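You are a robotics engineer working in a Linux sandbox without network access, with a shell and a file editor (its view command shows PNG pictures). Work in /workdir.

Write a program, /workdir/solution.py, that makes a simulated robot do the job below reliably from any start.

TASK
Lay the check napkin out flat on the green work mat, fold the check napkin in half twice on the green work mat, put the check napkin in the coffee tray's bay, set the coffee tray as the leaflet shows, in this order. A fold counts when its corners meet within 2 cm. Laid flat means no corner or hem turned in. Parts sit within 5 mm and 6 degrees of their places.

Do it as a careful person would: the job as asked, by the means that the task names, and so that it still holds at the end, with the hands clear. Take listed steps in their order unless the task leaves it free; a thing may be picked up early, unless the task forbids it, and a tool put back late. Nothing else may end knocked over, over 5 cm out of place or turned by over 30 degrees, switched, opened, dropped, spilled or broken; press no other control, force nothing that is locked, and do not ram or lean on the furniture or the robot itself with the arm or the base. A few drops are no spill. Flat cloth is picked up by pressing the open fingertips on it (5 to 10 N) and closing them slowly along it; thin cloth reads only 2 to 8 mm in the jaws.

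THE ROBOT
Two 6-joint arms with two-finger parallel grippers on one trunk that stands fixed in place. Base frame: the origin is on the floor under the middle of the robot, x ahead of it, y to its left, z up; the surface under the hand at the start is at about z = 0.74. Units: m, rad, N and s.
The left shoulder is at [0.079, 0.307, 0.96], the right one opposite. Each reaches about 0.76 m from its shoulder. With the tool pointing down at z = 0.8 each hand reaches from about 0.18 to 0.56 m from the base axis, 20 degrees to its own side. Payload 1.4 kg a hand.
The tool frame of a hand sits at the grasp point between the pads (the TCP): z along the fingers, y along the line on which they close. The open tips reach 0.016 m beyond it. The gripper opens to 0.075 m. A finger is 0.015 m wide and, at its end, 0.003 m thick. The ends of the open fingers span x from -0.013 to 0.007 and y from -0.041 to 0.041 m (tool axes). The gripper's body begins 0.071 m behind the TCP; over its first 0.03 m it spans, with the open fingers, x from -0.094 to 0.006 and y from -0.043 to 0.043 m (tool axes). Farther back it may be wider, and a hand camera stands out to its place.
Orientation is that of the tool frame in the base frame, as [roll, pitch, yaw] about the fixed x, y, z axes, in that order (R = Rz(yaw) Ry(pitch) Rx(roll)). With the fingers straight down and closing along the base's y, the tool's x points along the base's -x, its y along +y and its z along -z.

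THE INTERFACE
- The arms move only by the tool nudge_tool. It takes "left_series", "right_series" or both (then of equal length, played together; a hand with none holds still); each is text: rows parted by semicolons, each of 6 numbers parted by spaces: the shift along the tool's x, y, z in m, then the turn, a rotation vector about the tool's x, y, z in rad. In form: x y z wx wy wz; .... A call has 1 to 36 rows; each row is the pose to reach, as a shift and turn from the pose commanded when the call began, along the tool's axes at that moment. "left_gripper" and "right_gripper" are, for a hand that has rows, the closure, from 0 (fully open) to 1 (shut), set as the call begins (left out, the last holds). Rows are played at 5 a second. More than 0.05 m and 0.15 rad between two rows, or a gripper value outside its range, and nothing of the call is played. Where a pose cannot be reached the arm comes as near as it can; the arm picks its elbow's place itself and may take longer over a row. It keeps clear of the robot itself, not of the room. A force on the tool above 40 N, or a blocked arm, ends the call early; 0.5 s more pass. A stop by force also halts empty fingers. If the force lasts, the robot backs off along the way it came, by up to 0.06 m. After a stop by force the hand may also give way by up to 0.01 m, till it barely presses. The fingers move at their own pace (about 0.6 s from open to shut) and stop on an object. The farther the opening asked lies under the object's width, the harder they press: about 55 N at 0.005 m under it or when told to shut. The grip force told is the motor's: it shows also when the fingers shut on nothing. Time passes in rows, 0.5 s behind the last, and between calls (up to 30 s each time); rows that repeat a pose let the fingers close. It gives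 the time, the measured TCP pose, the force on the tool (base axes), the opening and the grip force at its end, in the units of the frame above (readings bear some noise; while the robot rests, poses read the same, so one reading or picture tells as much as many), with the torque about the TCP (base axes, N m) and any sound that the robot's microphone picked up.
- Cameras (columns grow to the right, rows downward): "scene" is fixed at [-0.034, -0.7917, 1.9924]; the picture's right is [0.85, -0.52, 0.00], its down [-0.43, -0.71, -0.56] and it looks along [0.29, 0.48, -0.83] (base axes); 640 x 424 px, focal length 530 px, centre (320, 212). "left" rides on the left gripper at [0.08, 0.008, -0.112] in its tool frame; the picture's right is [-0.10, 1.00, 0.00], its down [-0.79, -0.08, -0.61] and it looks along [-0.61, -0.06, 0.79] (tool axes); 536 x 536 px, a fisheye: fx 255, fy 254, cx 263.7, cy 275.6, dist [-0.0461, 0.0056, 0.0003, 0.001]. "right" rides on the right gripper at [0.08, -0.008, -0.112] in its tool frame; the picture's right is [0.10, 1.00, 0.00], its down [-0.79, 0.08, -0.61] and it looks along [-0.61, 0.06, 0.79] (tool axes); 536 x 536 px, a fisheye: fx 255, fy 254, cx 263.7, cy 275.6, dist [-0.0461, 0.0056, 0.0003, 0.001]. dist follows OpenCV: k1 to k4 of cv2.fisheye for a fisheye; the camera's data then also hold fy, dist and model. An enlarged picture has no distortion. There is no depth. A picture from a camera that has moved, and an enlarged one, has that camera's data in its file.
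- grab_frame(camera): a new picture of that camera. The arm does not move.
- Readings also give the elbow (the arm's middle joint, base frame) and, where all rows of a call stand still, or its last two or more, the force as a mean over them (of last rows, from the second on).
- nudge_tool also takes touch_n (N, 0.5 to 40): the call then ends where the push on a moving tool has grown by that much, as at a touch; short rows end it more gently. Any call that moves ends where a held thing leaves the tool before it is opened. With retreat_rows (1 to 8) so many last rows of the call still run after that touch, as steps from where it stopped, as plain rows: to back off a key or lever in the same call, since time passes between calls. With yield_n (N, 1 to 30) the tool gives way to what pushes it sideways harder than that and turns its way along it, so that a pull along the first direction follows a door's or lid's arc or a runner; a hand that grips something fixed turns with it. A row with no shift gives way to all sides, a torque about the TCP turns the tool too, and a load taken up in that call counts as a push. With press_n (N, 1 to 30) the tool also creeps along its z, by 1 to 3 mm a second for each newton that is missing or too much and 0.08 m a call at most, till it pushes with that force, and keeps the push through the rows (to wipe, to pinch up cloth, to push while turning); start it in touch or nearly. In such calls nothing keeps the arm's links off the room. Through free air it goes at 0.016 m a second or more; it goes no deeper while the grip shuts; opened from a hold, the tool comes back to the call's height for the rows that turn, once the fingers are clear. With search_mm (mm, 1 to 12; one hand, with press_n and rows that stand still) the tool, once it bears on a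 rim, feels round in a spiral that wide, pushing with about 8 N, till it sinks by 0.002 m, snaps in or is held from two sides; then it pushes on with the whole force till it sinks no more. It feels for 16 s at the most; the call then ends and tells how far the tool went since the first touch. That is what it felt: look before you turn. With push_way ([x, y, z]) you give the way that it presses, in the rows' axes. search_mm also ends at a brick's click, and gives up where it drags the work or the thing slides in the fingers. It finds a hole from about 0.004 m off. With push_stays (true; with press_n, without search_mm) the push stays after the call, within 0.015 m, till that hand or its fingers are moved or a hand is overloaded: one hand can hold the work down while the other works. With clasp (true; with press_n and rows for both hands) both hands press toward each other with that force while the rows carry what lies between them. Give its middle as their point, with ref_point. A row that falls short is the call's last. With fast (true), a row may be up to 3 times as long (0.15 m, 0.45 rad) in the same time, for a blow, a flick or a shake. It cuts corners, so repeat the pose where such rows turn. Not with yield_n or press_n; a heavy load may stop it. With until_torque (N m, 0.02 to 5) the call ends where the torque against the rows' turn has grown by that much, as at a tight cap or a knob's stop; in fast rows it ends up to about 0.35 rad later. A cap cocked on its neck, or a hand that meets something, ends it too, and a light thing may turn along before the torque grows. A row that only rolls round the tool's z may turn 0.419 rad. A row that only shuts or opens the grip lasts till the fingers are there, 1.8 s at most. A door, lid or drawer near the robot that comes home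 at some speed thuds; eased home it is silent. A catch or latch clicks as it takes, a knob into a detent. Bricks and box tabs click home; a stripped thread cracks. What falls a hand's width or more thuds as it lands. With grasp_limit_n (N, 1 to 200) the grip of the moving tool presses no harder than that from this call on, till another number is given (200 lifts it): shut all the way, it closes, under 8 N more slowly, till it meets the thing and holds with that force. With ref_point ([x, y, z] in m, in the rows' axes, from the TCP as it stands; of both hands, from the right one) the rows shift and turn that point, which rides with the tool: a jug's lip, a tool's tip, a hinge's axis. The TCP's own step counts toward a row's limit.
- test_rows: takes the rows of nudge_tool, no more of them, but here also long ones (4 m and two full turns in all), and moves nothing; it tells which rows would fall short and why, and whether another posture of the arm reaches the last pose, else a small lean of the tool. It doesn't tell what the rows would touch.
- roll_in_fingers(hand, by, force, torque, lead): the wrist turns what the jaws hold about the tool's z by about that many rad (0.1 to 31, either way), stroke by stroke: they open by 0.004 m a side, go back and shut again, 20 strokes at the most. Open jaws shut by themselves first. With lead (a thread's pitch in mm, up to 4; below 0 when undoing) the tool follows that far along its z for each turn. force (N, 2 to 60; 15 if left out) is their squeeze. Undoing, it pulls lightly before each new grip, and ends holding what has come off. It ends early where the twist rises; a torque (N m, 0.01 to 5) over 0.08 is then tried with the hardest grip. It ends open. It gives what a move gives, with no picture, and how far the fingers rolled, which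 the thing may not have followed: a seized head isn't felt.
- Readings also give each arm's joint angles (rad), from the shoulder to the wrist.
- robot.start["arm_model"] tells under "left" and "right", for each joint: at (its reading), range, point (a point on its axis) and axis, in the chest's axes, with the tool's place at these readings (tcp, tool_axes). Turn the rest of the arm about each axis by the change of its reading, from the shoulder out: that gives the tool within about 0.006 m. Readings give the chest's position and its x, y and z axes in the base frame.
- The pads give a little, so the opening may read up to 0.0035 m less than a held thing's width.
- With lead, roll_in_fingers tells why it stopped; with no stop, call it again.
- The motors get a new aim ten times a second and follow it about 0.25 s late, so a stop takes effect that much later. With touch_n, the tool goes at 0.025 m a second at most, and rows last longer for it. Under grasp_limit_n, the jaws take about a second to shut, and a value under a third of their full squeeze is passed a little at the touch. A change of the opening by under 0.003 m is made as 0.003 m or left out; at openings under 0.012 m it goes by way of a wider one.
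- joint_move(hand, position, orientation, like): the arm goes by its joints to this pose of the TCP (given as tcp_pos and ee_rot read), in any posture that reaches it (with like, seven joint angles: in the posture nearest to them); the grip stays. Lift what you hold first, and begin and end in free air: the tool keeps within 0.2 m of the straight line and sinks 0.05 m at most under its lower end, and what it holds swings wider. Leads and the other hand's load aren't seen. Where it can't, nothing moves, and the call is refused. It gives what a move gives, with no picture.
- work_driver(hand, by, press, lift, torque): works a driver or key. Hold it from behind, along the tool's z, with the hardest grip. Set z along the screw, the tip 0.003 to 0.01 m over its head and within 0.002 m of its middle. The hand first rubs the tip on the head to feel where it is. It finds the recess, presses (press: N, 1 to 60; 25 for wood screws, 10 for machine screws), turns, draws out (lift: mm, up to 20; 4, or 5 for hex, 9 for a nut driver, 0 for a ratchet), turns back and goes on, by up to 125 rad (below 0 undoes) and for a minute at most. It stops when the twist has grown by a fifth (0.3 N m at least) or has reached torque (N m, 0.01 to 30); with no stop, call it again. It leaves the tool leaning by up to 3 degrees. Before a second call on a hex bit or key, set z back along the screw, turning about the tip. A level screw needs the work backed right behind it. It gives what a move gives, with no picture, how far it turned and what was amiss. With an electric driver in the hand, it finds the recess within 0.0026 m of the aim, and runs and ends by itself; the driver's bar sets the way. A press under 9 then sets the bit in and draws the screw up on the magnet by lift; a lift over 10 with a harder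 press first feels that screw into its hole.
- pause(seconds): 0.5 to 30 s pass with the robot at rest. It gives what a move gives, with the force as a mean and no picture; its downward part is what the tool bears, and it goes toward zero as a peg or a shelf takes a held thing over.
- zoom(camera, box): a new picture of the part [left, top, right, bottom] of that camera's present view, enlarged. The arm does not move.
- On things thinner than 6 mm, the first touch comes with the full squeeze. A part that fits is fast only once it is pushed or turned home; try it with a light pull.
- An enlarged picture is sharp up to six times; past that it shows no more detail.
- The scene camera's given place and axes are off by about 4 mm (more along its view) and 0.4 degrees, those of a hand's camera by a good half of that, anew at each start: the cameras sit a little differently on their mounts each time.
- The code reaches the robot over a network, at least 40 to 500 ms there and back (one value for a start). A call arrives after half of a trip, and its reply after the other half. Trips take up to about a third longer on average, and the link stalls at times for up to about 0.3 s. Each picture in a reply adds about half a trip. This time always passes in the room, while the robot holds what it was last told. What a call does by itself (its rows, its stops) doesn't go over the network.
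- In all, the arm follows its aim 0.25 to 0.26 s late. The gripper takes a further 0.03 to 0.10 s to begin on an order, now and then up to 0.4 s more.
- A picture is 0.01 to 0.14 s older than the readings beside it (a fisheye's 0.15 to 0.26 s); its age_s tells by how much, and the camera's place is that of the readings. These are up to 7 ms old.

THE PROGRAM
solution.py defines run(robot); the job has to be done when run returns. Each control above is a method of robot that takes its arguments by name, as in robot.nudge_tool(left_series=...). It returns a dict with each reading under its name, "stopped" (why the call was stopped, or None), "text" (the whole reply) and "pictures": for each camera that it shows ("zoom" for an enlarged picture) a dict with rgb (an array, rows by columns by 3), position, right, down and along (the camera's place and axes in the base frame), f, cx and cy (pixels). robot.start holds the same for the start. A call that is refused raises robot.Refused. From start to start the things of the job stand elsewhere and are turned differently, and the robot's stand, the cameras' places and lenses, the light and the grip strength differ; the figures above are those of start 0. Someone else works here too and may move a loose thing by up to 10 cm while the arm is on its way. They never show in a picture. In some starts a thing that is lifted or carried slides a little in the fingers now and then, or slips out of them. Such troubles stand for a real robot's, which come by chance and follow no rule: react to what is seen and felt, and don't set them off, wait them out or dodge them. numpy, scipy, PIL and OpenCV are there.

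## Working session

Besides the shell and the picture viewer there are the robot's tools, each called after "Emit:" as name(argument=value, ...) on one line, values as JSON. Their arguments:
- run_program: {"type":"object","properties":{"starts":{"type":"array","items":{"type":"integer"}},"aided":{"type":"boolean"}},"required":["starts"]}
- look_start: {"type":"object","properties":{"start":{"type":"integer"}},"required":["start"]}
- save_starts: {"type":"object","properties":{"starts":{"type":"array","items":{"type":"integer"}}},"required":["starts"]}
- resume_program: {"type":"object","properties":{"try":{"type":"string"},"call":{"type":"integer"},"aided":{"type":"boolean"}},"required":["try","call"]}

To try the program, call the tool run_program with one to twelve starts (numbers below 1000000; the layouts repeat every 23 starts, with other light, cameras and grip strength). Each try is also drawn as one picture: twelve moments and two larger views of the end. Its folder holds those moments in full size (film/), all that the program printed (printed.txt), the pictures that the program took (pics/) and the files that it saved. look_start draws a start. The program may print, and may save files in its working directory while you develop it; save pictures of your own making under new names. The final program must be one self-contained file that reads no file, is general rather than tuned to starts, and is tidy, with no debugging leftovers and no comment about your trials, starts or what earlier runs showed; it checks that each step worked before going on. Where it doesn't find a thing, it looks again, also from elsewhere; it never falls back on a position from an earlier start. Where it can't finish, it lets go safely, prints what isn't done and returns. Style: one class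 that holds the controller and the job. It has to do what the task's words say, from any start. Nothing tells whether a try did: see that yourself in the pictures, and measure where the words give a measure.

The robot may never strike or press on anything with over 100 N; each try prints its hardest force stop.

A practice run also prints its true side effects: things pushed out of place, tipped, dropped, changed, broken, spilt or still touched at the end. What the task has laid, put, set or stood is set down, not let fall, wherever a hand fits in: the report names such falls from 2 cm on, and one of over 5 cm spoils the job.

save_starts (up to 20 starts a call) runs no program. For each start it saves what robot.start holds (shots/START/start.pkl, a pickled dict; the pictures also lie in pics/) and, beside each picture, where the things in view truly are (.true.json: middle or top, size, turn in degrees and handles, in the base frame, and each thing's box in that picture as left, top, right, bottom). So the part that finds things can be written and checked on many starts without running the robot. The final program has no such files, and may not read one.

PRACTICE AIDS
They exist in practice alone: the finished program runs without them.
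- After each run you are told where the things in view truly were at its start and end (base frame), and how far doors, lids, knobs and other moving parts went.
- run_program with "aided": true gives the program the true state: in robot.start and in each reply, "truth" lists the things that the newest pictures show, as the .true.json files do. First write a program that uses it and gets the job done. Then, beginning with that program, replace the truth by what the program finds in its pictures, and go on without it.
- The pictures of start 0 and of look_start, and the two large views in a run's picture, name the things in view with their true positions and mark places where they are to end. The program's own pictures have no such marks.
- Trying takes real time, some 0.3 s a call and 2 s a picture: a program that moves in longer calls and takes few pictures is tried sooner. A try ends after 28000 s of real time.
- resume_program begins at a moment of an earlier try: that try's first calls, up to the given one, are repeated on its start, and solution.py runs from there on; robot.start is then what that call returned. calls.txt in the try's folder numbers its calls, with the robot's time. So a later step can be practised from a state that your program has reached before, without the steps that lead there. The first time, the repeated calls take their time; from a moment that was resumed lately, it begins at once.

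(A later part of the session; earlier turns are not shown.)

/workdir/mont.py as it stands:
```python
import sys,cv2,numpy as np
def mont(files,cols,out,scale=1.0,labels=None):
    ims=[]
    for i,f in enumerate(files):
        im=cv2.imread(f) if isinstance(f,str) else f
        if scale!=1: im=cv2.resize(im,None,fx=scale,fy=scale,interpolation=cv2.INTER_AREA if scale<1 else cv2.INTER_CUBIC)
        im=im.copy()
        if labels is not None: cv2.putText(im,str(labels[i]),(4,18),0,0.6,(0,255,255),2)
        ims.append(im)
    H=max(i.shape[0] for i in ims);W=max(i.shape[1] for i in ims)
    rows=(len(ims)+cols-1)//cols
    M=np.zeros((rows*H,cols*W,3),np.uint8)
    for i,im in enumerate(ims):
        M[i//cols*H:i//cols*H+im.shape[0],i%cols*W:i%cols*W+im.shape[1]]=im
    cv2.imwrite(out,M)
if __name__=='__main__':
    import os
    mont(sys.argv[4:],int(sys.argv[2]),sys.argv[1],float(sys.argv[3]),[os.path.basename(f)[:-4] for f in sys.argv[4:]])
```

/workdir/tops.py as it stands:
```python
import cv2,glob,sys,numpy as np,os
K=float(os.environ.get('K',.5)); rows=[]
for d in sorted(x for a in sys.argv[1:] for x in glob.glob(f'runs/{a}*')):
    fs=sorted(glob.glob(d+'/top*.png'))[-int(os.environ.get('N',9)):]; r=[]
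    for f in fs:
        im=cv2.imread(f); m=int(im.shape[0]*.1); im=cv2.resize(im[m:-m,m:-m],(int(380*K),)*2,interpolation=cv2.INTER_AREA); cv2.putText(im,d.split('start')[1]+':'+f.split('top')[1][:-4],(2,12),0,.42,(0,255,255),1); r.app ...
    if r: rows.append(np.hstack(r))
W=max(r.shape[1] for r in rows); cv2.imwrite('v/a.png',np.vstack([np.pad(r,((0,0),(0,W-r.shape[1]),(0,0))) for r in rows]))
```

```bash
cd /workdir; for d in runs/110*; do echo == $d; grep -h "^L \|^TROUBLE\|^FAILED\|^END\|^QUAD\|^SLIP" $d/log.txt | sed 's/ z \[[^]]*\]//; s/ hz [0-9-]*//; s/^L folds [A-Za-z0-9]* open \([0-9.]*\) y.* D /L \1 D /' | cut -c1-125; done; K=.42 N=16 python3 tops.py 110
```

```text
== runs/110_start50
QUAD area 0.212 short [28, 7, 1, 49] stray 37 sides [97, 145, 167, 339] skew 4 last None 0
L 0.19 D [44, 122, 128, 152, 176, 260] top 71 t 37.1
QUAD area 0.557 short [24, 2, 1, 6] stray 35 sides [118, 258, 278, 403] skew -77 last tips 0
L 0.53 D [123, 142, 244, 266, 310, 395] top 21 t 79.2
QUAD area 0.998 short [10, 1, 3, 6] stray 5 sides [308, 330, 330, 335] skew 2 last hem 1
L 0.94 D [296, 322, 323, 328, 445, 452] top 13 t 124.1
QUAD area 0.916 short [4, 3, 3, 18] stray 24 sides [290, 299, 321, 334] skew -16 last turn 0
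L 0.87 D [277, 283, 325, 333, 426, 433] top 25 t 141.9
QUAD area 0.605 short [2, 2, 2, 3] stray 6 sides [170, 209, 332, 343] skew -20 last sides 0
L 0.58 D [40, 91, 314, 326, 330, 352] top 17 t 174.3
QUAD area 1.039 short [3, 3, 6, 6] stray 4 sides [321, 336, 336, 338] skew 3 last hem 1
L 0.97 D [324, 327, 330, 332, 462, 467] top 8 t 221.6
QUAD area 1.049 short [2, 3, 4, 4] stray 3 sides [330, 334, 335, 338] skew -3 last hem 1
L 0.99 D [330, 331, 333, 333, 469, 470] top 6 t 236.4
QUAD area 0.516 short [3, 5, 7, 5] stray 9 sides [159, 169, 333, 338] skew -4 last None 1
L 0.49 D [2, 6, 331, 332, 333, 334] top 20 t 272.1
L out open 0.31 y [38, 0, 1, 208] x [-28, 0, -1, 30] D [2, 59, 59, 184, 209, 210] top 39 t 299.4
L smoothed open 0.31 y [7, 0, 3, 215] x [-27, 0, -1, 34] D [3, 34, 34, 215, 218, 218] top 31 t 309.5
L smoothed open 0.31 y [-3, 0, 2, 203] x [-21, 0, -2, 29] D [3, 20, 21, 203, 205, 212] top 26 t 317.1
L smoothed open 0.31 y [-4, 0, 2, 205] x [-21, 0, -2, 27] D [3, 20, 21, 205, 207, 214] top 27 t 324.5
QUAD area 0.324 short [4, 5, 9, 6] stray 17 sides [144, 174, 198, 252] skew 83 last None 1
L 0.31 D [3, 20, 21, 205, 207, 214] top 27 t 328.5
QUAD area 0.380 short [6, 30, 38, 0] stray 36 sides [164, 171, 222, 349] skew -102 last tips 0
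L 0.36 D [33, 60, 63, 235, 237, 268] top 31 t 372.3
QUAD area 0.386 short [26, 3, 31, 5] stray 34 sides [177, 181, 224, 300] skew -143 last tips 0
L 0.37 D [36, 85, 85, 242, 243, 277] top 32 t 403.3
QUAD area 0.935 short [9, 13, 11, 5] stray 18 sides [278, 308, 340, 349] skew -18 last hem 1
L 0.88 D [258, 300, 308, 318, 383, 449] top 30 t 454.0
QUAD area 0.616 short [4, 6, 5, 2] stray 10 sides [191, 197, 338, 339] skew -15 last sides 0
L 0.58 D [83, 97, 321, 329, 332, 342] top 25 t 488.1
QUAD area 1.042 short [8, 2, 2, 3] stray 7 sides [329, 332, 333, 341] skew 6 last hem 1
L 0.97 D [326, 327, 328, 331, 460, 468] top 12 t 534.4
QUAD area 1.022 short [4, 2, 2, 1] stray 3 sides [323, 328, 332, 336] skew -16 last hem 1
L 0.96 D [326, 327, 330, 332, 452, 477] top 12 t 546.9
FAILED the napkin has moved
FAILED the napkin doesn't come out neat
L end open 0.77 y [0, 0, 272, 253] x [326, 0, -9, 320] D [253, 272, 326, 330, 408, 432] top 33 t 595.4
== runs/110_start51
QUAD area 0.214 short [52, 2, 0, 45] stray 34 sides [92, 156, 196, 378] skew 65 last None 0
L 0.2 D [44, 121, 137, 158, 178, 268] top 75 t 38.4
QUAD area 0.530 short [50, 6, 1, 15] stray 24 sides [175, 193, 284, 461] skew -9 last tips 0
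L 0.52 D [127, 199, 260, 319, 320, 423] top 18 t 75.4
QUAD area 0.995 short [2, 9, 4, 6] stray 7 sides [322, 323, 328, 331] skew -21 last hem 1
L 0.95 D [315, 325, 329, 329, 451, 467] top 9 t 122.9
QUAD area 0.512 short [1, 2, 9, 3] stray 6 sides [161, 162, 334, 337] skew 7 last None 1
L 0.5 D [9, 10, 322, 331, 331, 340] top 11 t 152.0
L out open 0.25 y [31, 0, -60, -52] x [-5, 0, 26, 25] D [9, 35, 61, 68, 88, 96] top 34 t 179.6
L smoothed open 0.26 y [4, 0, 8, 17] x [-8, 0, 12, 10] D [10, 11, 15, 20, 21, 23] top 16 t 190.0
L smoothed open 0.26 y [5, 0, 8, 17] x [-4, 0, 10, 8] D [9, 10, 13, 16, 19, 19] top 17 t 197.5
L smoothed open 0.26 y [5, 0, 8, 17] x [-4, 0, 10, 8] D [9, 10, 13, 16, 19, 19] top 14 t 205.1
QUAD area 0.262 short [2, 4, 8, 1] stray 4 sides [163, 164, 164, 172] skew 6 last None 1
L 0.26 D [9, 10, 13, 16, 19, 19] top 14 t 209.0
L gripped open 0.24 y [5, 0, 6, 15] x [-5, 0, 12, 9] D [10, 10, 14, 17, 18, 19] top 34 t 220.7
L down open 0.23 y [-6, 0, 5, -4] x [-2, 0, -12, -15] D [9, 10, 13, 15, 16, 16] top 41 t 228.5
L bay open 0.25 y [-6, 0, 6, -3] x [-2, 0, -11, -15] D [9, 10, 13, 15, 16, 16] top 30 t 238.9
QUAD area 0.247 short [6, 3, 20, 8] stray 9 sides [153, 154, 170, 177] skew 9 last None 1
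L bay at [0. 2.] 2
L end open 0.25 y [-5, 0, -6, -14] x [4, 0, -11, -5] D [9, 10, 13, 15, 15, 16] top 28 t 571.8
== runs/110_start52
QUAD area 0.218 short [47, 6, 5, 17] stray 27 sides [79, 159, 186, 336] skew 87 last None 0
L 0.2 D [44, 121, 137, 158, 178, 268] top 75 t 39.7
QUAD area 0.594 short [45, 3, 2, 8] stray 33 sides [121, 276, 280, 452] skew -59 last tips 0
L 0.57 D [157, 169, 249, 319, 326, 447] top 18 t 84.3
QUAD area 1.012 short [5, 6, 4, 5] stray 4 sides [325, 327, 332, 332] skew -18 last hem 1
L 0.95 D [317, 324, 330, 330, 450, 470] top 9 t 135.8
QUAD area 0.519 short [2, 3, 12, 3] stray 4 sides [162, 163, 337, 342] skew 12 last None 1
L 0.5 D [11, 14, 322, 332, 334, 344] top 14 t 190.6
QUAD area 0.410 short [16, 1, 26, 2] stray 16 sides [135, 203, 219, 356] skew -51 last hem 1
L 0.41 D [18, 166, 173, 198, 322, 336] top 32 t 238.7
QUAD area 0.521 short [22, 20, 23, 1] stray 35 sides [140, 247, 254, 363] skew -48 last hem 2
L 0.51 D [16, 187, 194, 229, 328, 332] top 25 t 286.9
QUAD area 0.517 short [24, 23, 18, 2] stray 44 sides [153, 231, 257, 351] skew -46 last hem 3
L 0.5 D [16, 184, 199, 226, 313, 323] top 30 t 337.4
QUAD area 0.479 short [20, 18, 68, 54] stray 25 sides [14, 280, 380, 411] skew -53 last tips 0
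L 0.45 D [25, 226, 228, 242, 294, 312] top 35 t 370.9
QUAD area 0.531 short [21, 17, 28, 0] stray 30 sides [136, 284, 305, 338] skew -123 last tips 0
L 0.51 D [66, 204, 252, 269, 292, 341] top 26 t 411.8
QUAD area 0.507 short [9, 14, 34, 3] stray 17 sides [143, 280, 282, 357] skew -131 last tips 0
L 0.49 D [87, 227, 256, 314, 317, 376] top 26 t 452.0
QUAD area 0.678 short [12, 30, 30, 12] stray 22 sides [198, 232, 322, 380] skew -10 last hem 1
L 0.65 D [103, 264, 299, 316, 317, 362] top 29 t 500.6
QUAD area 0.654 short [6, 16, 21, 24] stray 30 sides [180, 241, 322, 356] skew -4 last turn 0
L 0.62 D [105, 266, 292, 305, 307, 362] top 24 t 517.2
FAILED a pinch came up empty
QUAD area 0.657 short [17, 10, 12, 9] stray 31 sides [191, 249, 306, 343] skew 8 last hem 0
L 0.61 D [105, 265, 266, 277, 306, 362] top 41 t 553.0
QUAD area 0.681 short [10, 28, 6, 14] stray 28 sides [181, 261, 328, 342] skew -22 last turn 0
L 0.64 D [120, 258, 298, 298, 316, 365] top 23 t 568.8
QUAD area 0.878 short [12, 18, 21, 34] stray 29 sides [238, 321, 347, 352] skew -52 last hem 1
L 0.81 D [108, 294, 299, 300, 325, 391] top 21 t 626.2
FAILED a pinch came up empty
FAILED the napkin doesn't come out neat
L end open 0.71 y [-72, 0, -237, -307] x [75, 0, -170, 131] D [104, 242, 292, 295, 309, 334] top 26 t 687.8
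== runs/110_start53
QUAD area 0.273 short [44, 4, 1, 18] stray 33 sides [112, 176, 176, 341] skew 54 last None 0
L 0.25 D [52, 103, 144, 177, 180, 270] top 54 t 46.0
QUAD area 0.571 short [11, 55, 4, 4] stray 26 sides [213, 258, 280, 379] skew -198 last tips 0
L 0.56 D [129, 201, 220, 265, 329, 426] top 24 t 89.9
QUAD area 1.011 short [5, 4, 4, 8] stray 8 sides [323, 326, 330, 334] skew -13 last hem 1
L 0.96 D [309, 326, 328, 328, 451, 462] top 12 t 141.5
QUAD area 0.509 short [4, 0, 6, 1] stray 3 sides [158, 164, 333, 337] skew 7 last None 1
L 0.49 D [5, 11, 326, 327, 329, 330] top 15 t 185.8
SLIP
L out open 0.26 y [32, 0, -3, 0] x [23, 0, 25, 20] D [6, 20, 25, 43, 44, 47] top 29 t 217.1
L smoothed open 0.26 y [8, 0, 3, 6] x [14, 0, 13, 8] D [5, 6, 6, 10, 14, 16] top 20 t 227.7
L smoothed open 0.26 y [8, 0, 3, 6] x [12, 0, 10, 5] D [5, 6, 7, 8, 11, 15] top 19 t 235.6
L smoothed open 0.26 y [8, 0, 3, 6] x [12, 0, 10, 5] D [5, 6, 7, 8, 11, 15] top 17 t 243.4
QUAD area 0.268 short [3, 8, 1, 1] stray 4 sides [165, 166, 167, 175] skew 2 last None 1
L 0.26 D [5, 6, 7, 8, 11, 15] top 17 t 247.5
FAILED a pose is out of reach
QUAD area 0.266 short [12, 16, 22, 18] stray 25 sides [123, 161, 195, 248] skew -92 last tips 0
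L 0.26 D [36, 46, 72, 164, 197, 198] top 49 t 298.7
QUAD area 0.769 short [1, 28, 2, 4] stray 22 sides [218, 284, 327, 335] skew 43 last tips 0
L 0.73 D [154, 235, 266, 295, 310, 429] top 27 t 345.2
QUAD area 0.849 short [5, 13, 1, 7] stray 33 sides [269, 277, 327, 327] skew 3 last hem 1
L 0.81 D [240, 264, 294, 321, 353, 428] top 30 t 396.7
QUAD area 0.858 short [13, 1, 1, 13] stray 34 sides [262, 293, 323, 327] skew -15 last turn 0
L 0.82 D [235, 261, 313, 320, 355, 430] top 26 t 413.8
QUAD area 0.533 short [3, 9, 14, 2] stray 14 sides [162, 171, 338, 341] skew 7 last sides 0
L 0.51 D [18, 44, 317, 322, 325, 328] top 22 t 451.6
QUAD area 0.493 short [1, 24, 20, 3] stray 38 sides [151, 183, 292, 469] skew -31 last hem 1
L 0.46 D [77, 260, 267, 300, 325, 429] top 32 t 506.0
QUAD area 0.421 short [4, 11, 2, 17] stray 26 sides [106, 225, 243, 411] skew -30 last tips 0
L 0.41 D [35, 237, 248, 249, 268, 401] top 37 t 542.2
QUAD area 0.404 short [13, 11, 12, 5] stray 40 sides [117, 189, 223, 373] skew 45 last tips 0
L 0.41 D [44, 276, 279, 299, 306, 405] top 41 t 586.2
QUAD area 0.917 short [13, 2, 4, 7] stray 8 sides [291, 304, 325, 333] skew -17 last hem 1
L 0.86 D [280, 307, 307, 310, 393, 456] top 24 t 644.5
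QUAD area 0.888 short [7, 8, 8, 12] stray 9 sides [287, 293, 326, 330] skew 18 last turn 0
L 0.85 D [274, 306, 308, 317, 392, 458] top 25 t 663.5
FAILED the napkin doesn't come out neat
L end open 0.36 y [70, 0, 2, 121] x [140, 0, -4, 87] D [5, 74, 149, 150, 157, 160] top 34 t 735.7
== runs/110_start54
QUAD area 0.217 short [51, 6, 6, 30] stray 27 sides [93, 147, 192, 358] skew 75 last None 0
L 0.2 D [44, 121, 137, 158, 178, 268] top 75 t 36.7
QUAD area 0.599 short [58, 1, 5, 2] stray 35 sides [132, 276, 280, 458] skew -27 last tips 0
L 0.59 D [142, 181, 262, 316, 322, 454] top 16 t 76.5
QUAD area 1.004 short [4, 2, 2, 4] stray 5 sides [320, 328, 328, 330] skew -16 last hem 1
L 0.95 D [321, 323, 330, 332, 451, 473] top 11 t 125.7
FAILED a pinch came up empty
QUAD area 0.948 short [2, 3, 6, 5] stray 6 sides [300, 311, 331, 332] skew -17 last None 1
L 0.91 D [299, 301, 333, 334, 440, 457] top 21 t 169.0
QUAD area 0.624 short [4, 3, 6, 2] stray 5 sides [191, 210, 320, 344] skew -11 last sides 0
L 0.59 D [58, 89, 329, 330, 336, 339] top 17 t 199.2
QUAD area 1.023 short [3, 2, 7, 4] stray 6 sides [322, 330, 335, 336] skew -9 last hem 1
L 0.97 D [325, 326, 330, 333, 457, 472] top 9 t 249.1
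QUAD area 0.520 short [1, 1, 5, 1] stray 4 sides [163, 163, 333, 341] skew -2 last None 1
L 0.51 D [7, 10, 322, 329, 332, 339] top 12 t 294.7
L out open 0.26 y [-3, 0, -29, -25] x [8, 0, 10, 8] D [5, 16, 34, 37, 41, 43] top 36 t 329.5
L smoothed open 0.25 y [-9, 0, -19, -14] x [6, 0, 9, 8] D [5, 6, 10, 11, 16, 21] top 18 t 339.9
L smoothed open 0.25 y [-2, 0, -13, -8] x [5, 0, 4, 2] D [5, 5, 8, 9, 12, 14] top 14 t 347.6
L smoothed open 0.25 y [-2, 0, -12, -7] x [5, 0, 4, 2] D [5, 5, 7, 8, 11, 13] top 13 t 355.2
QUAD area 0.261 short [2, 2, 3, 4] stray 3 sides [163, 166, 166, 167] skew 2 last None 1
L 0.25 D [5, 5, 7, 8, 11, 13] top 13 t 359.2
L gripped open 0.22 y [-2, 0, -12, -6] x [5, 0, 6, 4] D [5, 6, 8, 10, 12, 15] top 36 t 372.0
L down open 0.23 y [0, 0, 8, 4] x [-5, 0, -1, -3] D [5, 5, 8, 9, 11, 13] top 42 t 380.8
L bay open 0.26 y [0, 0, 8, 4] x [-5, 0, -1, -3] D [5, 5, 8, 9, 11, 13] top 21 t 391.6
QUAD area 0.251 short [1, 4, 4, 4] stray 5 sides [157, 163, 164, 170] skew 8 last None 1
L bay at [ 4. 13.] 2
L end open 0.26 y [-4, 0, 4, 0] x [-2, 0, -7, -6] D [4, 6, 8, 8, 11, 12] top 20 t 738.1
```

View /workdir/v/a.png

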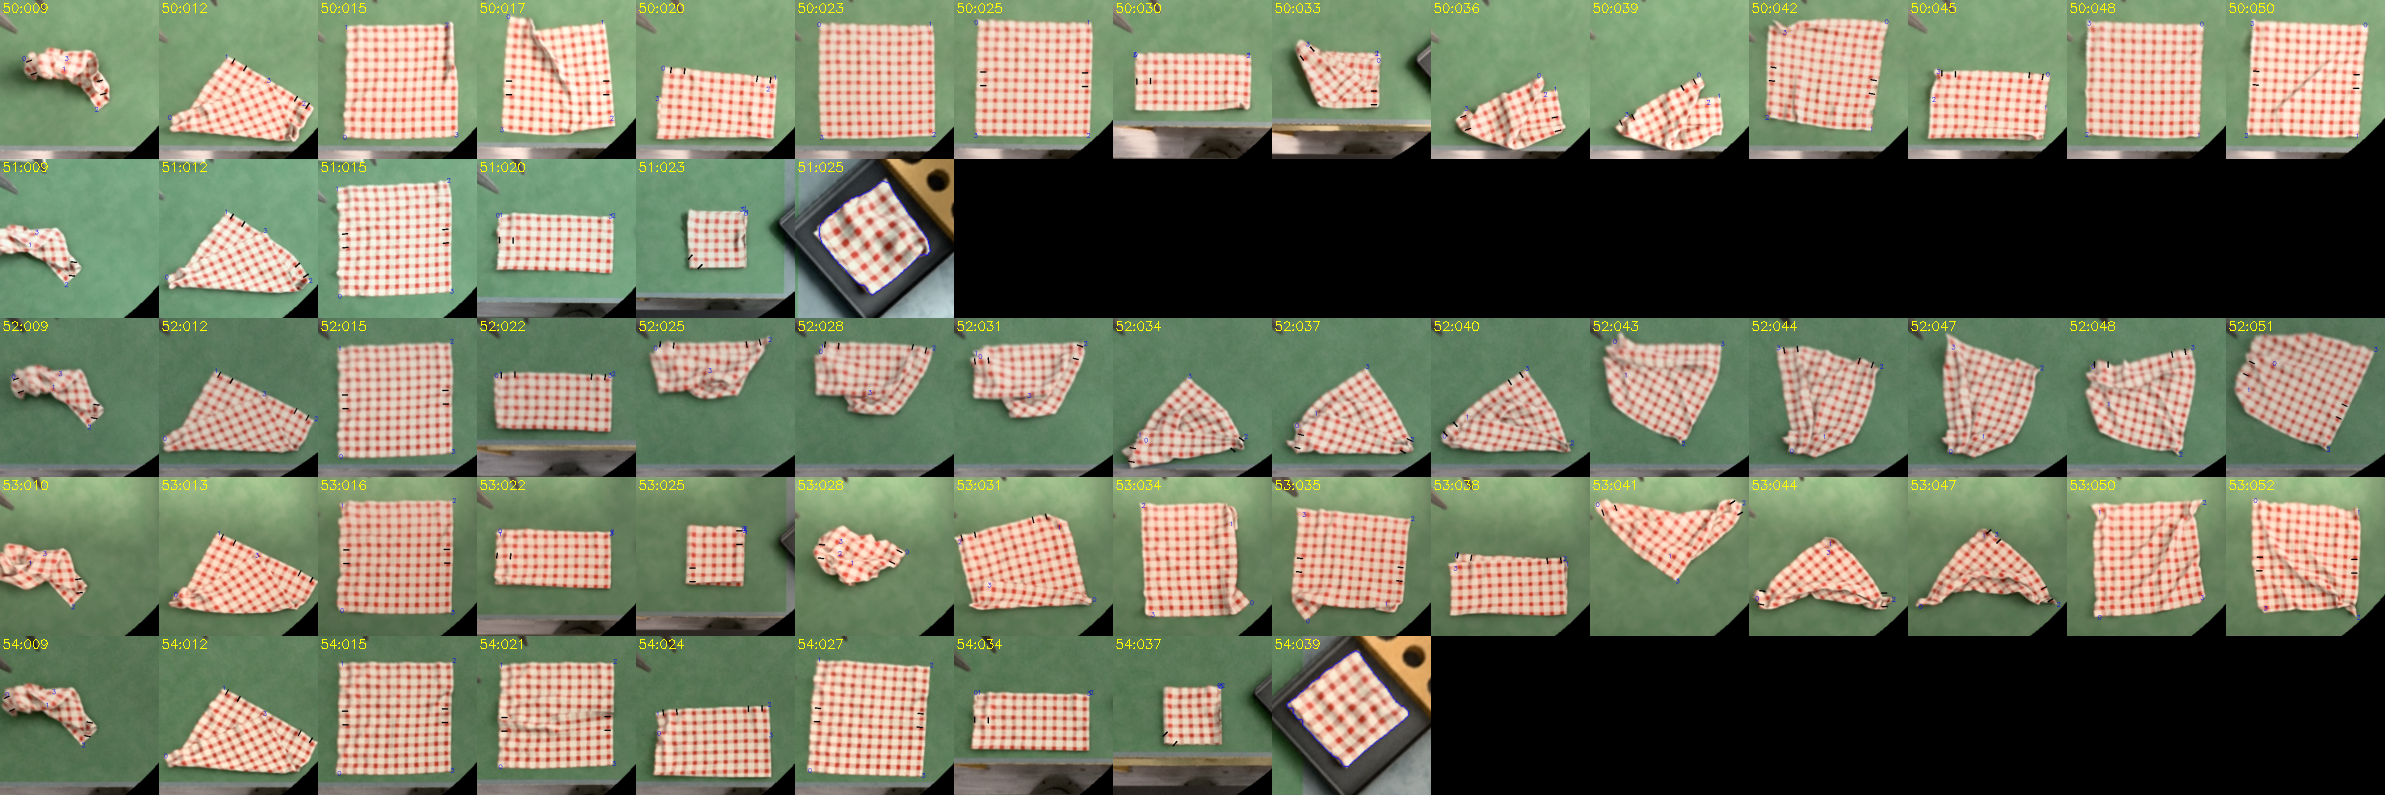

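```bash
cd /workdir
awk '/SAVED v30 /,/^L out/' runs/110_start50/log.txt | cut -c1-150 | grep -v "^NAP"; echo; awk '/SAVED v50 /,/^FAILED/' runs/110_start50/log.txt | cut -c1-150| grep -v "^NAP"; echo;  awk '/SAVED v15 /,/^FAILED/' runs/110_start54/log.txt | cut -c1-150| grep -v "^NAP"; grep -h "^MISS\|^W " runs/110*/log.txt | cut -c1-40 | tr '\n' ';'
```

```text
SAVED v30 call 185 clock 272.1
QUAD area 0.516 short [3, 5, 7, 5] stray 9 sides [159, 169, 333, 338] skew -4 last None 1
L folds 1 open 0.49 y [332, 0, 1, 334] x [2, 0, -1, 0] z [6, 4, 3, 1] D [2, 6, 331, 332, 333, 334] top 20 hz 299 t 272.1
  hover<fold_over c186 t 275.0 963 l [0.256 0.436 0.968] err [-0. -1. -2.] F [-1.3, -0.1, 0.1] w 0.0204 0.1
  hover<fold_over c186 t 275.0 963 r [ 0.382 -0.182  0.826] err [ 0. -1.  1.] F [0.7, 0.0, 0.5] w 0.0545 0.0
  view 31 right refined
SHIFT right [-0.0015  0.0005] 0.98555547
  hover<scoop c188 t 277.8 968 l [0.256 0.436 0.968] err [-0. -1. -2.] F [-0.6, -0.6, -1.8] w 0.0204 0.0
  hover<scoop c188 t 277.8 968 r [0.379 0.082 0.824] err [-1. -0. -1.] F [-3.4, -3.8, -0.8] w 0.0545 0.0
  view 32 right refined
SHIFT right [-0.0023  0.004 ] 0.97980785
  come_down<pinch c190 t 279.3 972 r [0.378 0.085 0.763] err [-0. -0.  1.] F [-0.8, 0.6, 0.9] w 0.0545 0.0
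  press_on_cloth<come_down c191 t 280.7 976 r [0.377 0.085 0.743] err [-2. -3.  1.] F [2.5, 0.4, 10.2] w 0.0542 0.1
  press_on_cloth<work_jaws c192 t 281.4 979 r [0.379 0.083 0.743] err [0. 2. 1.] F [-3.9, -1.4, 8.2] w 0.0545 0.5
  jaws<work_jaws c193 t 282.6 985 r [0.38  0.082 0.743] err [1. 1. 1.] F [-0.9, -0.3, 7.3] w 0.0401 0.7
  press_on_cloth<work_jaws c194 t 283.4 989 r [0.38  0.081 0.744] err [1. 7. 2.] F [2.3, 5.4, 8.6] w 0.0398 0.1
  jaws<work_jaws c195 t 285.2 999 r [0.38  0.075 0.743] err [1. 1. 1.] F [-4.3, -3.2, 4.4] w 0.0245 0.8
  press_on_cloth<work_jaws c196 t 286.5 1009 r [0.38  0.074 0.743] err [1. 7. 1.] F [0.0, 2.0, 8.7] w 0.0257 3.6
  jaws<work_jaws c197 t 287.7 1019 r [0.38  0.074 0.743] err [1. 7. 1.] F [-0.7, 0.9, 5.8] w 0.0134 1.9
  press_on_cloth<work_jaws c198 t 288.4 1024 r [0.381 0.073 0.743] err [ 2. 13.  1.] F [2.1, 4.8, 8.1] w 0.0132 1.3
  jaws<work_jaws c199 t 289.4 1029 r [0.381 0.069 0.743] err [2. 9. 1.] F [0.2, 2.9, 6.5] w 0.0091 29.1
  jaws<shut_on_cloth c200 t 290.1 1033 r [0.381 0.069 0.743] err [2. 9. 1.] F [0.1, 2.3, 6.1] w 0.0091 29.6
  jaws<shut_on_cloth c201 t 291.4 1040 r [0.381 0.068 0.743] err [2. 7. 1.] F [-1.2, 0.3, 6.2] w 0.0055 43.2
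  shut_on_cloth<pinch c202 t 292.3 1044 r [0.379 0.061 0.752] err [-0.  1. -0.] F [0.2, 1.0, -0.4] w 0.0053 41.4
W [0.0053]
  fold_over<napkin_step c203 t 296.9 1064 r [ 0.381 -0.181  0.752] err [ 1. -1. -1.] F [-1.0, 0.7, 1.1] w 0.0022 22.0
  jaws<fold_over c204 t 297.9 1068 r [ 0.384 -0.181  0.753] err [ 3. -1. -0.] F [-2.0, 1.3, 1.1] w 0.0161 0.0
  fold_over<napkin_step c205 t 299.4 1074 r [ 0.382 -0.236  0.813] err [1. 1. 0.] F [0.4, 0.8, -1.0] w 0.0161 0.0
L out open 0.31 y [38, 0, 1, 208] x [-28, 0, -1, 30] z [39, 3, 2, 1] D [2, 59, 59, 184, 209, 210] top 39 hz 73 t 299.4

SAVED v50 call 367 clock 546.9
QUAD area 1.022 short [4, 2, 2, 1] stray 3 sides [323, 328, 332, 336] skew -16 last hem 1
L folds 0 open 0.96 y [-23, 0, 326, 309] x [326, 0, 1, 330] z [1, 6, 1, 11] D [326, 327, 330, 332, 452, 477] top 12 hz 346 t 546.9
  hover<fold_lengthwise c368 t 551.8 2157 l [0.467 0.144 0.825] err [ 0.  2. -1.] F [0.0, -0.3, 1.6] w 0.0341 0.0
  hover<fold_lengthwise c368 t 551.8 2157 r [ 0.457 -0.147  0.824] err [-1. -1. -2.] F [0.7, 0.8, 0.5] w 0.0341 0.0
  view 51 left refined
SHIFT left [-0.0076  0.0039] 0.97452635
  view 52 right refined
SHIFT right [0.0047 0.0022] 0.9799008
  come_down<pinch c371 t 553.8 2163 l [0.46  0.148 0.762] err [ 0.  1. -1.] F [2.4, -1.4, 1.2] w 0.0341 0.1
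  come_down<pinch c371 t 553.8 2163 r [ 0.462 -0.144  0.762] err [-1. -0. -1.] F [-1.7, -0.2, 0.9] w 0.0341 0.0
  press_on_cloth<come_down c372 t 555.2 2166 l [0.459 0.146 0.742] err [-2.  1. -1.] F [0.3, -0.2, 8.9] w 0.0341 0.1
  press_on_cloth<come_down c372 t 555.2 2166 r [ 0.462 -0.144  0.741] err [-2. -0. -2.] F [0.5, 1.5, 8.8] w 0.0341 0.2
  view 53 left refined
SHIFT left [-0.0067  0.0051] 0.9286053
MISS left [ 1.2 -0. ] [0.03, -0.01, -0.02] 0.0341
  view 54 right refined
SHIFT right [-0.04    0.0069] 0.75304323
FAILED the napkin has moved

SAVED v15 call 82 clock 125.7
QUAD area 1.004 short [4, 2, 2, 4] stray 5 sides [320, 328, 328, 330] skew -16 last hem 1
L folds 0 open 0.95 y [8, 0, -330, -324] x [-321, 0, 10, -313] z [3, 5, 1, 1] D [321, 323, 330, 332, 451, 473] top 11 hz 302 t 125.7
  hover<fold_lengthwise c83 t 130.7 453 l [0.452 0.151 0.826] err [-1. -0.  0.] F [0.3, -0.2, 0.4] w 0.0335 0.0
  hover<fold_lengthwise c83 t 130.7 453 r [ 0.457 -0.136  0.825] err [-1.  0. -1.] F [0.4, 0.4, 0.1] w 0.0337 0.1
  view 16 left refined
SHIFT left [ 0.0032 -0.0062] 0.96686584
  view 17 right refined
SHIFT right [ 0.0047 -0.0058] 0.97949576
  come_down<pinch c93 t 137.5 471 l [0.456 0.144 0.763] err [ 0. -0. -0.] F [0.1, 0.4, 0.9] w 0.0335 0.1
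  come_down<pinch c93 t 137.5 471 r [ 0.462 -0.142  0.762] err [-1.  0. -1.] F [-0.2, -0.5, 0.4] w 0.0337 0.1
  press_on_cloth<come_down c94 t 138.9 475 l [0.453 0.144 0.738] err [-4.  0. -5.] F [0.2, 0.0, 9.4] w 0.0335 0.6
  press_on_cloth<come_down c94 t 138.9 475 r [ 0.462 -0.142  0.742] err [-3. -1. -1.] F [-1.9, 0.0, 9.0] w 0.0337 0.0
  view 18 left refined
SHIFT left [ 0.0034 -0.0058] 0.91942716
MISS left [2.4 0. ] [0.05, -0.02, -0.02] 0.0335
  come_down<centre c96 t 140.2 482 l [0.454 0.145 0.761] err [-4.  1. -2.] F [-0.6, -1.0, -1.1] w 0.0335 0.1
  settle<come_down c97 t 141.0 485 l [0.458 0.145 0.765] err [ 1. -0.  2.] F [-0.7, 0.8, -0.2] w 0.0335 0.1
  press_on_cloth<come_down c98 t 142.4 492 l [0.456 0.144 0.738] err [-3. -0. -5.] F [-2.1, 0.8, 7.0] w 0.0335 0.0
  view 19 left refined
SHIFT left [ 0.0032 -0.004 ] 0.92964125
MISS left [-0.8 -0. ] [0.07, -0.05, 0.05] 0.0335
  view 20 right refined
SHIFT right [ 0.0047 -0.0075] 0.9508243
MISS right [1.5 0. ] [-0.02, 0.01, -0.01] 0.0337
  jaws<shut_on_cloth c108 t 150.5 530 l [0.457 0.144 0.738] err [-2. -0. -5.] F [0.8, 0.0, 7.3] w 0.0013 31.1
  jaws<shut_on_cloth c108 t 150.5 530 r [ 0.462 -0.142  0.741] err [-3. -1. -1.] F [-2.5, -0.9, 8.9] w 0.002 30.3
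  jaws<shut_on_cloth c109 t 151.3 534 l [0.457 0.144 0.738] err [-2. -0. -5.] F [-0.3, -1.2, 7.7] w 0.0007 59.6
  jaws<shut_on_cloth c109 t 151.3 534 r [ 0.462 -0.142  0.741] err [-3. -1. -1.] F [-1.2, -0.3, 8.8] w 0.0018 60.1
  shut_on_cloth<pinch c110 t 152.3 538 l [0.455 0.145 0.748] err [-4.  1. -5.] F [0.1, 0.6, -1.2] w 0.0005 60.0
  shut_on_cloth<pinch c110 t 152.3 538 r [ 0.459 -0.144  0.745] err [-6. -2. -8.] F [-0.4, -0.8, -0.9] w 0.0018 59.8
W [0.0005, 0.0018]
FAILED a pinch came up empty
W [0.0019, 0.0019];W [0.0019];W [0.0017];W [0.0017, 0.0019];W [0.0017];W [0.001];MISS left [ 0.9 -0. ] [0.06, -0.08, -0.0;MISS right [-0.3  0. ] [-0.03, -0.13, 0.;W [0.0012, 0.0014];W [0.0053];W [0.0079, 0.0024];W [0.0026, 0.0029];W [0.0019];W [0.0019];W [0.0017, 0.0022];W [0.0022];W [0.0017];MISS left [ 1.2 -0. ] [0.03, -0.01, -0.0;W [0.0016, 0.0021];W [0.0018];W [0.0021];MISS left [0.4 0. ] [0.04, -0.02, 0.02] ;MISS right [1.4 0.1] [-0.02, -0.03, -0.0;W [0.0016, 0.0018];W [0.0025];W [0.0023];W [0.0021, 0.0024];W [0.0018];W [0.0018];MISS left [-2.1 -0.1] [0.03, 0.06, -0.01;MISS left [-2.2 -0.1] [0.04, 0.11, -0.02;MISS left [8.5 0.4] [0.08, -0.08, 0.01] ;MISS right [0.8 0. ] [-0.05, 0.16, -0.01;W [0.0018, 0.0018];W [0.0024];W [0.0018];W [0.0021];W [0.0018];W [0.0018];W [0.0018];W [0.0032, 0.0018];W [0.0024, 0.0021];W [0.0021, 0.0024];W [0.0024];W [0.0018];W [0.0018];W [0.0];W [0.0018];W [0.0018];W [0.0, 0.0018];W [0.0018, 0.0022];W [0.0018];W [0.0018];MISS left [-1.2 -0. ] [0.04, -0.02, 0.02;MISS right [-3.6 -0. ] [-0.06, 0.15, 0.0;MISS right [0.6 0. ] [-0.05, 0.0, 0.03] ;W [0.0012, 0.0016];W [0.0028];W [0.0016, 0.0016];W [0.0018, 0.002];W [0.0018];W [0.0012];W [0.0018, 0.002];W [0.0018];W [0.002];W [0.0016, 0.0018];W [0.002, 0.0018];W [0.0016];W [0.0024];W [0.002, 0.0016];W [0.0022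, 0.0022];W [0.002];W [0.002];MISS left [2.4 0. ] [0.05, -0.02, -0.02];MISS left [-0.8 -0. ] [0.07, -0.05, 0.05;MISS right [1.5 0. ] [-0.02, 0.01, -0.01;W [0.0005, 0.0018];W [0.0016, 0.0018];W [0.0016];W [0.0014];MISS left [ 3.3 -0.2] [0.03, -0.08, 0.03;MISS left [-2.6  0.1] [0.06, 0.0, 0.04] ;MISS left [ 0.8 -0. ] [0.07, 0.0, -0.01];MISS right [ 1.4 -0.1] [-0.03, 0.11, 0.0;W [0.0016, 0.0018];W [0.0023];W [0.0025];
```

```bash
cd /workdir && for d in 110_start51 110_start53 110_start54 100_start39 100_start41 100_start42 100_start43 101_start44 101_start48; do echo $d; awk '/hover<scoop/{f=1} f&&/jaws|^W/{print} /^W/{if(f)exit}' runs/$d/log.txt | grep " jaws\|^W" | sed 's/.* r \[/[/' | awk '{printf "%s | ", $0}' | sed 's/\[0\.[0-9]* *\([-0-9.]*\) *\([0-9.]*\) *\] err/\2 e/g; s/F \[[^]]*\]//g' | cut -c1-420; echo; grep -m1 "fold_over<" runs/$d/log.txt | sed 's/.* w /   w /'; done; grep -h "^W " runs/09[7-9]*/log.txt runs/1*/log.txt | tr -d 'W[],' | tr ' ' '\n' | grep . | sort -n | uniq -c | head -12 | tr '\n' ';'
```

```text
110_start51
0.744 e [2. 3. 2.]  w 0.0403 0.0 | 0.743 e [3. 7. 1.]  w 0.0267 0.4 | 0.743 e [3. 8. 1.]  w 0.0133 4.1 | 0.744 e [5. 8. 2.]  w 0.0025 56.5 | 0.743 e [5. 8. 1.]  w 0.0028 29.2 | 0.743 e [5. 8. 1.]  w 0.0025 55.4 | W [0.0025] | 

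   w 0.0025 56.1
110_start53
0.74 e [-2. -3. -2.]  w 0.0386 0.0 | 0.74 e [ 0.  4. -2.]  w 0.0258 0.0 | 0.74 e [ 1. -2. -2.]  w 0.0126 2.4 | 0.741 e [ 1.  3. -1.]  w 0.0086 27.5 | 0.741 e [ 1.  3. -1.]  w 0.0086 27.6 | 0.741 e [ 1.  3. -1.]  w 0.0086 28.1 | W [0.0028] | 

   w 0.0028 58.8
110_start54
0.744 e [-0.  7.  2.]  w 0.038 0.0 | 0.744 e [1. 3. 2.]  w 0.0266 0.0 | 0.744 e [1. 6. 2.]  w 0.0135 3.8 | 0.744 e [ 2. 11.  2.]  w 0.0025 31.0 | 0.744 e [ 2. 11.  2.]  w 0.0025 31.7 | 0.744 e [ 2. 11.  2.]  w 0.0023 60.5 | W [0.0023] | 

   w 0.0023 60.1
100_start39
0.742 e [-0.  1.  0.]  w 0.0403 0.0 | 0.742 e [ 2.  5. -0.]  w 0.0266 0.1 | 0.742 e [1. 4. 0.]  w 0.0126 2.0 | 0.743 e [1. 9. 1.]  w 0.0029 29.1 | 0.743 e [1. 9. 1.]  w 0.0029 29.4 | 0.743 e [1. 9. 1.]  w 0.0024 57.5 | W [0.0024] | 

   w 0.0022 57.3
100_start41
0.743 e [1. 6. 1.]  w 0.0402 1.5 | 0.743 e [1. 6. 1.]  w 0.0257 0.1 | 0.744 e [2. 5. 2.]  w 0.0129 3.2 | 0.744 e [ 1. 10.  2.]  w 0.0023 53.4 | 0.744 e [ 2. 10.  2.]  w 0.0023 29.3 | 0.744 e [ 1. 10.  2.]  w 0.0023 55.2 | W [0.0023] | 

   w 0.0023 55.8
100_start42
0.743 e [0. 2. 1.]  w 0.0404 0.1 | 0.743 e [1. 8. 1.]  w 0.0268 0.6 | 0.743 e [2. 7. 1.]  w 0.013 2.7 | 0.743 e [3. 8. 1.]  w 0.0027 31.0 | 0.743 e [3. 8. 1.]  w 0.0027 30.9 | 0.743 e [3. 8. 1.]  w 0.0023 59.2 | W [0.0023] | 

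   w 0.0023 58.8
100_start43
0.744 e [3. 1. 2.]  w 0.0381 0.0 | 0.743 e [3. 3. 1.]  w 0.0262 0.0 | 0.743 e [3. 6. 1.]  w 0.0121 3.7 | 0.744 e [2. 9. 2.]  w 0.0024 29.0 | 0.744 e [2. 9. 2.]  w 0.0024 28.8 | 0.744 e [2. 9. 2.]  w 0.0024 29.5 | W [0.0024] | 

   w 0.0024 28.9
101_start44
0.74 e [ 3.  5. -2.]  w 0.0392 1.9 | 0.74 e [ 1.  4. -2.]  w 0.0274 0.1 | 0.74 e [ 1.  3. -2.]  w 0.0128 2.5 | 0.74 e [ 1.  6. -2.]  w 0.0022 30.4 | 0.74 e [ 1.  6. -2.]  w 0.0022 30.6 | 0.74 e [ 2.  6. -2.]  w 0.0022 50.0 | W [0.0022] | 

   w 0.0022 50.2
101_start48
0.747 e [ 6. 10.  5.]  w 0.0398 1.0 | 0.746 e [ 6. 15.  4.]  w 0.0262 1.4 | 0.746 e [ 6. 16.  4.]  w 0.013 2.5 | 0.747 e [ 5. 13.  5.]  w 0.003 13.0 | 0.746 e [ 5. 12.  4.]  w 0.0025 33.0 | 0.746 e [ 5. 12.  4.]  w 0.0025 52.9 | W [0.0025] | 

   w 0.0025 52.9
      4 0.0;      1 0.0005;      1 0.001;      3 0.0011;      3 0.0012;      7 0.0014;     24 0.0015;     27 0.0016;     36 0.0017;    132 0.0018;     33 0.0019;     50 0.002;
```

```bash
cd /workdir && cat > t77.py <<'E'
import cv2,sys,numpy as np
from mont import mont
ims=[];names=[]
for a in sys.argv[1:]:
    d,vs=a.split(':')
    for v in vs.split(','):
        im=cv2.imread(f'runs/{d}/top{int(v):03d}.png'); m=int(im.shape[0]*.14); ims.append(cv2.resize(im[m:-m,m:-m],(380,380),interpolation=cv2.INTER_CUBIC)); names.append(d[-2:]+':'+v)
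mont(ims,4,'v/a.png',1,names)
E
python3 t77.py 110_start50:15,17,30,33 110_start52:22,25 110_start53:25 110_start51:25 110_start54:21,34,37,39
```

```text
(no output)
```

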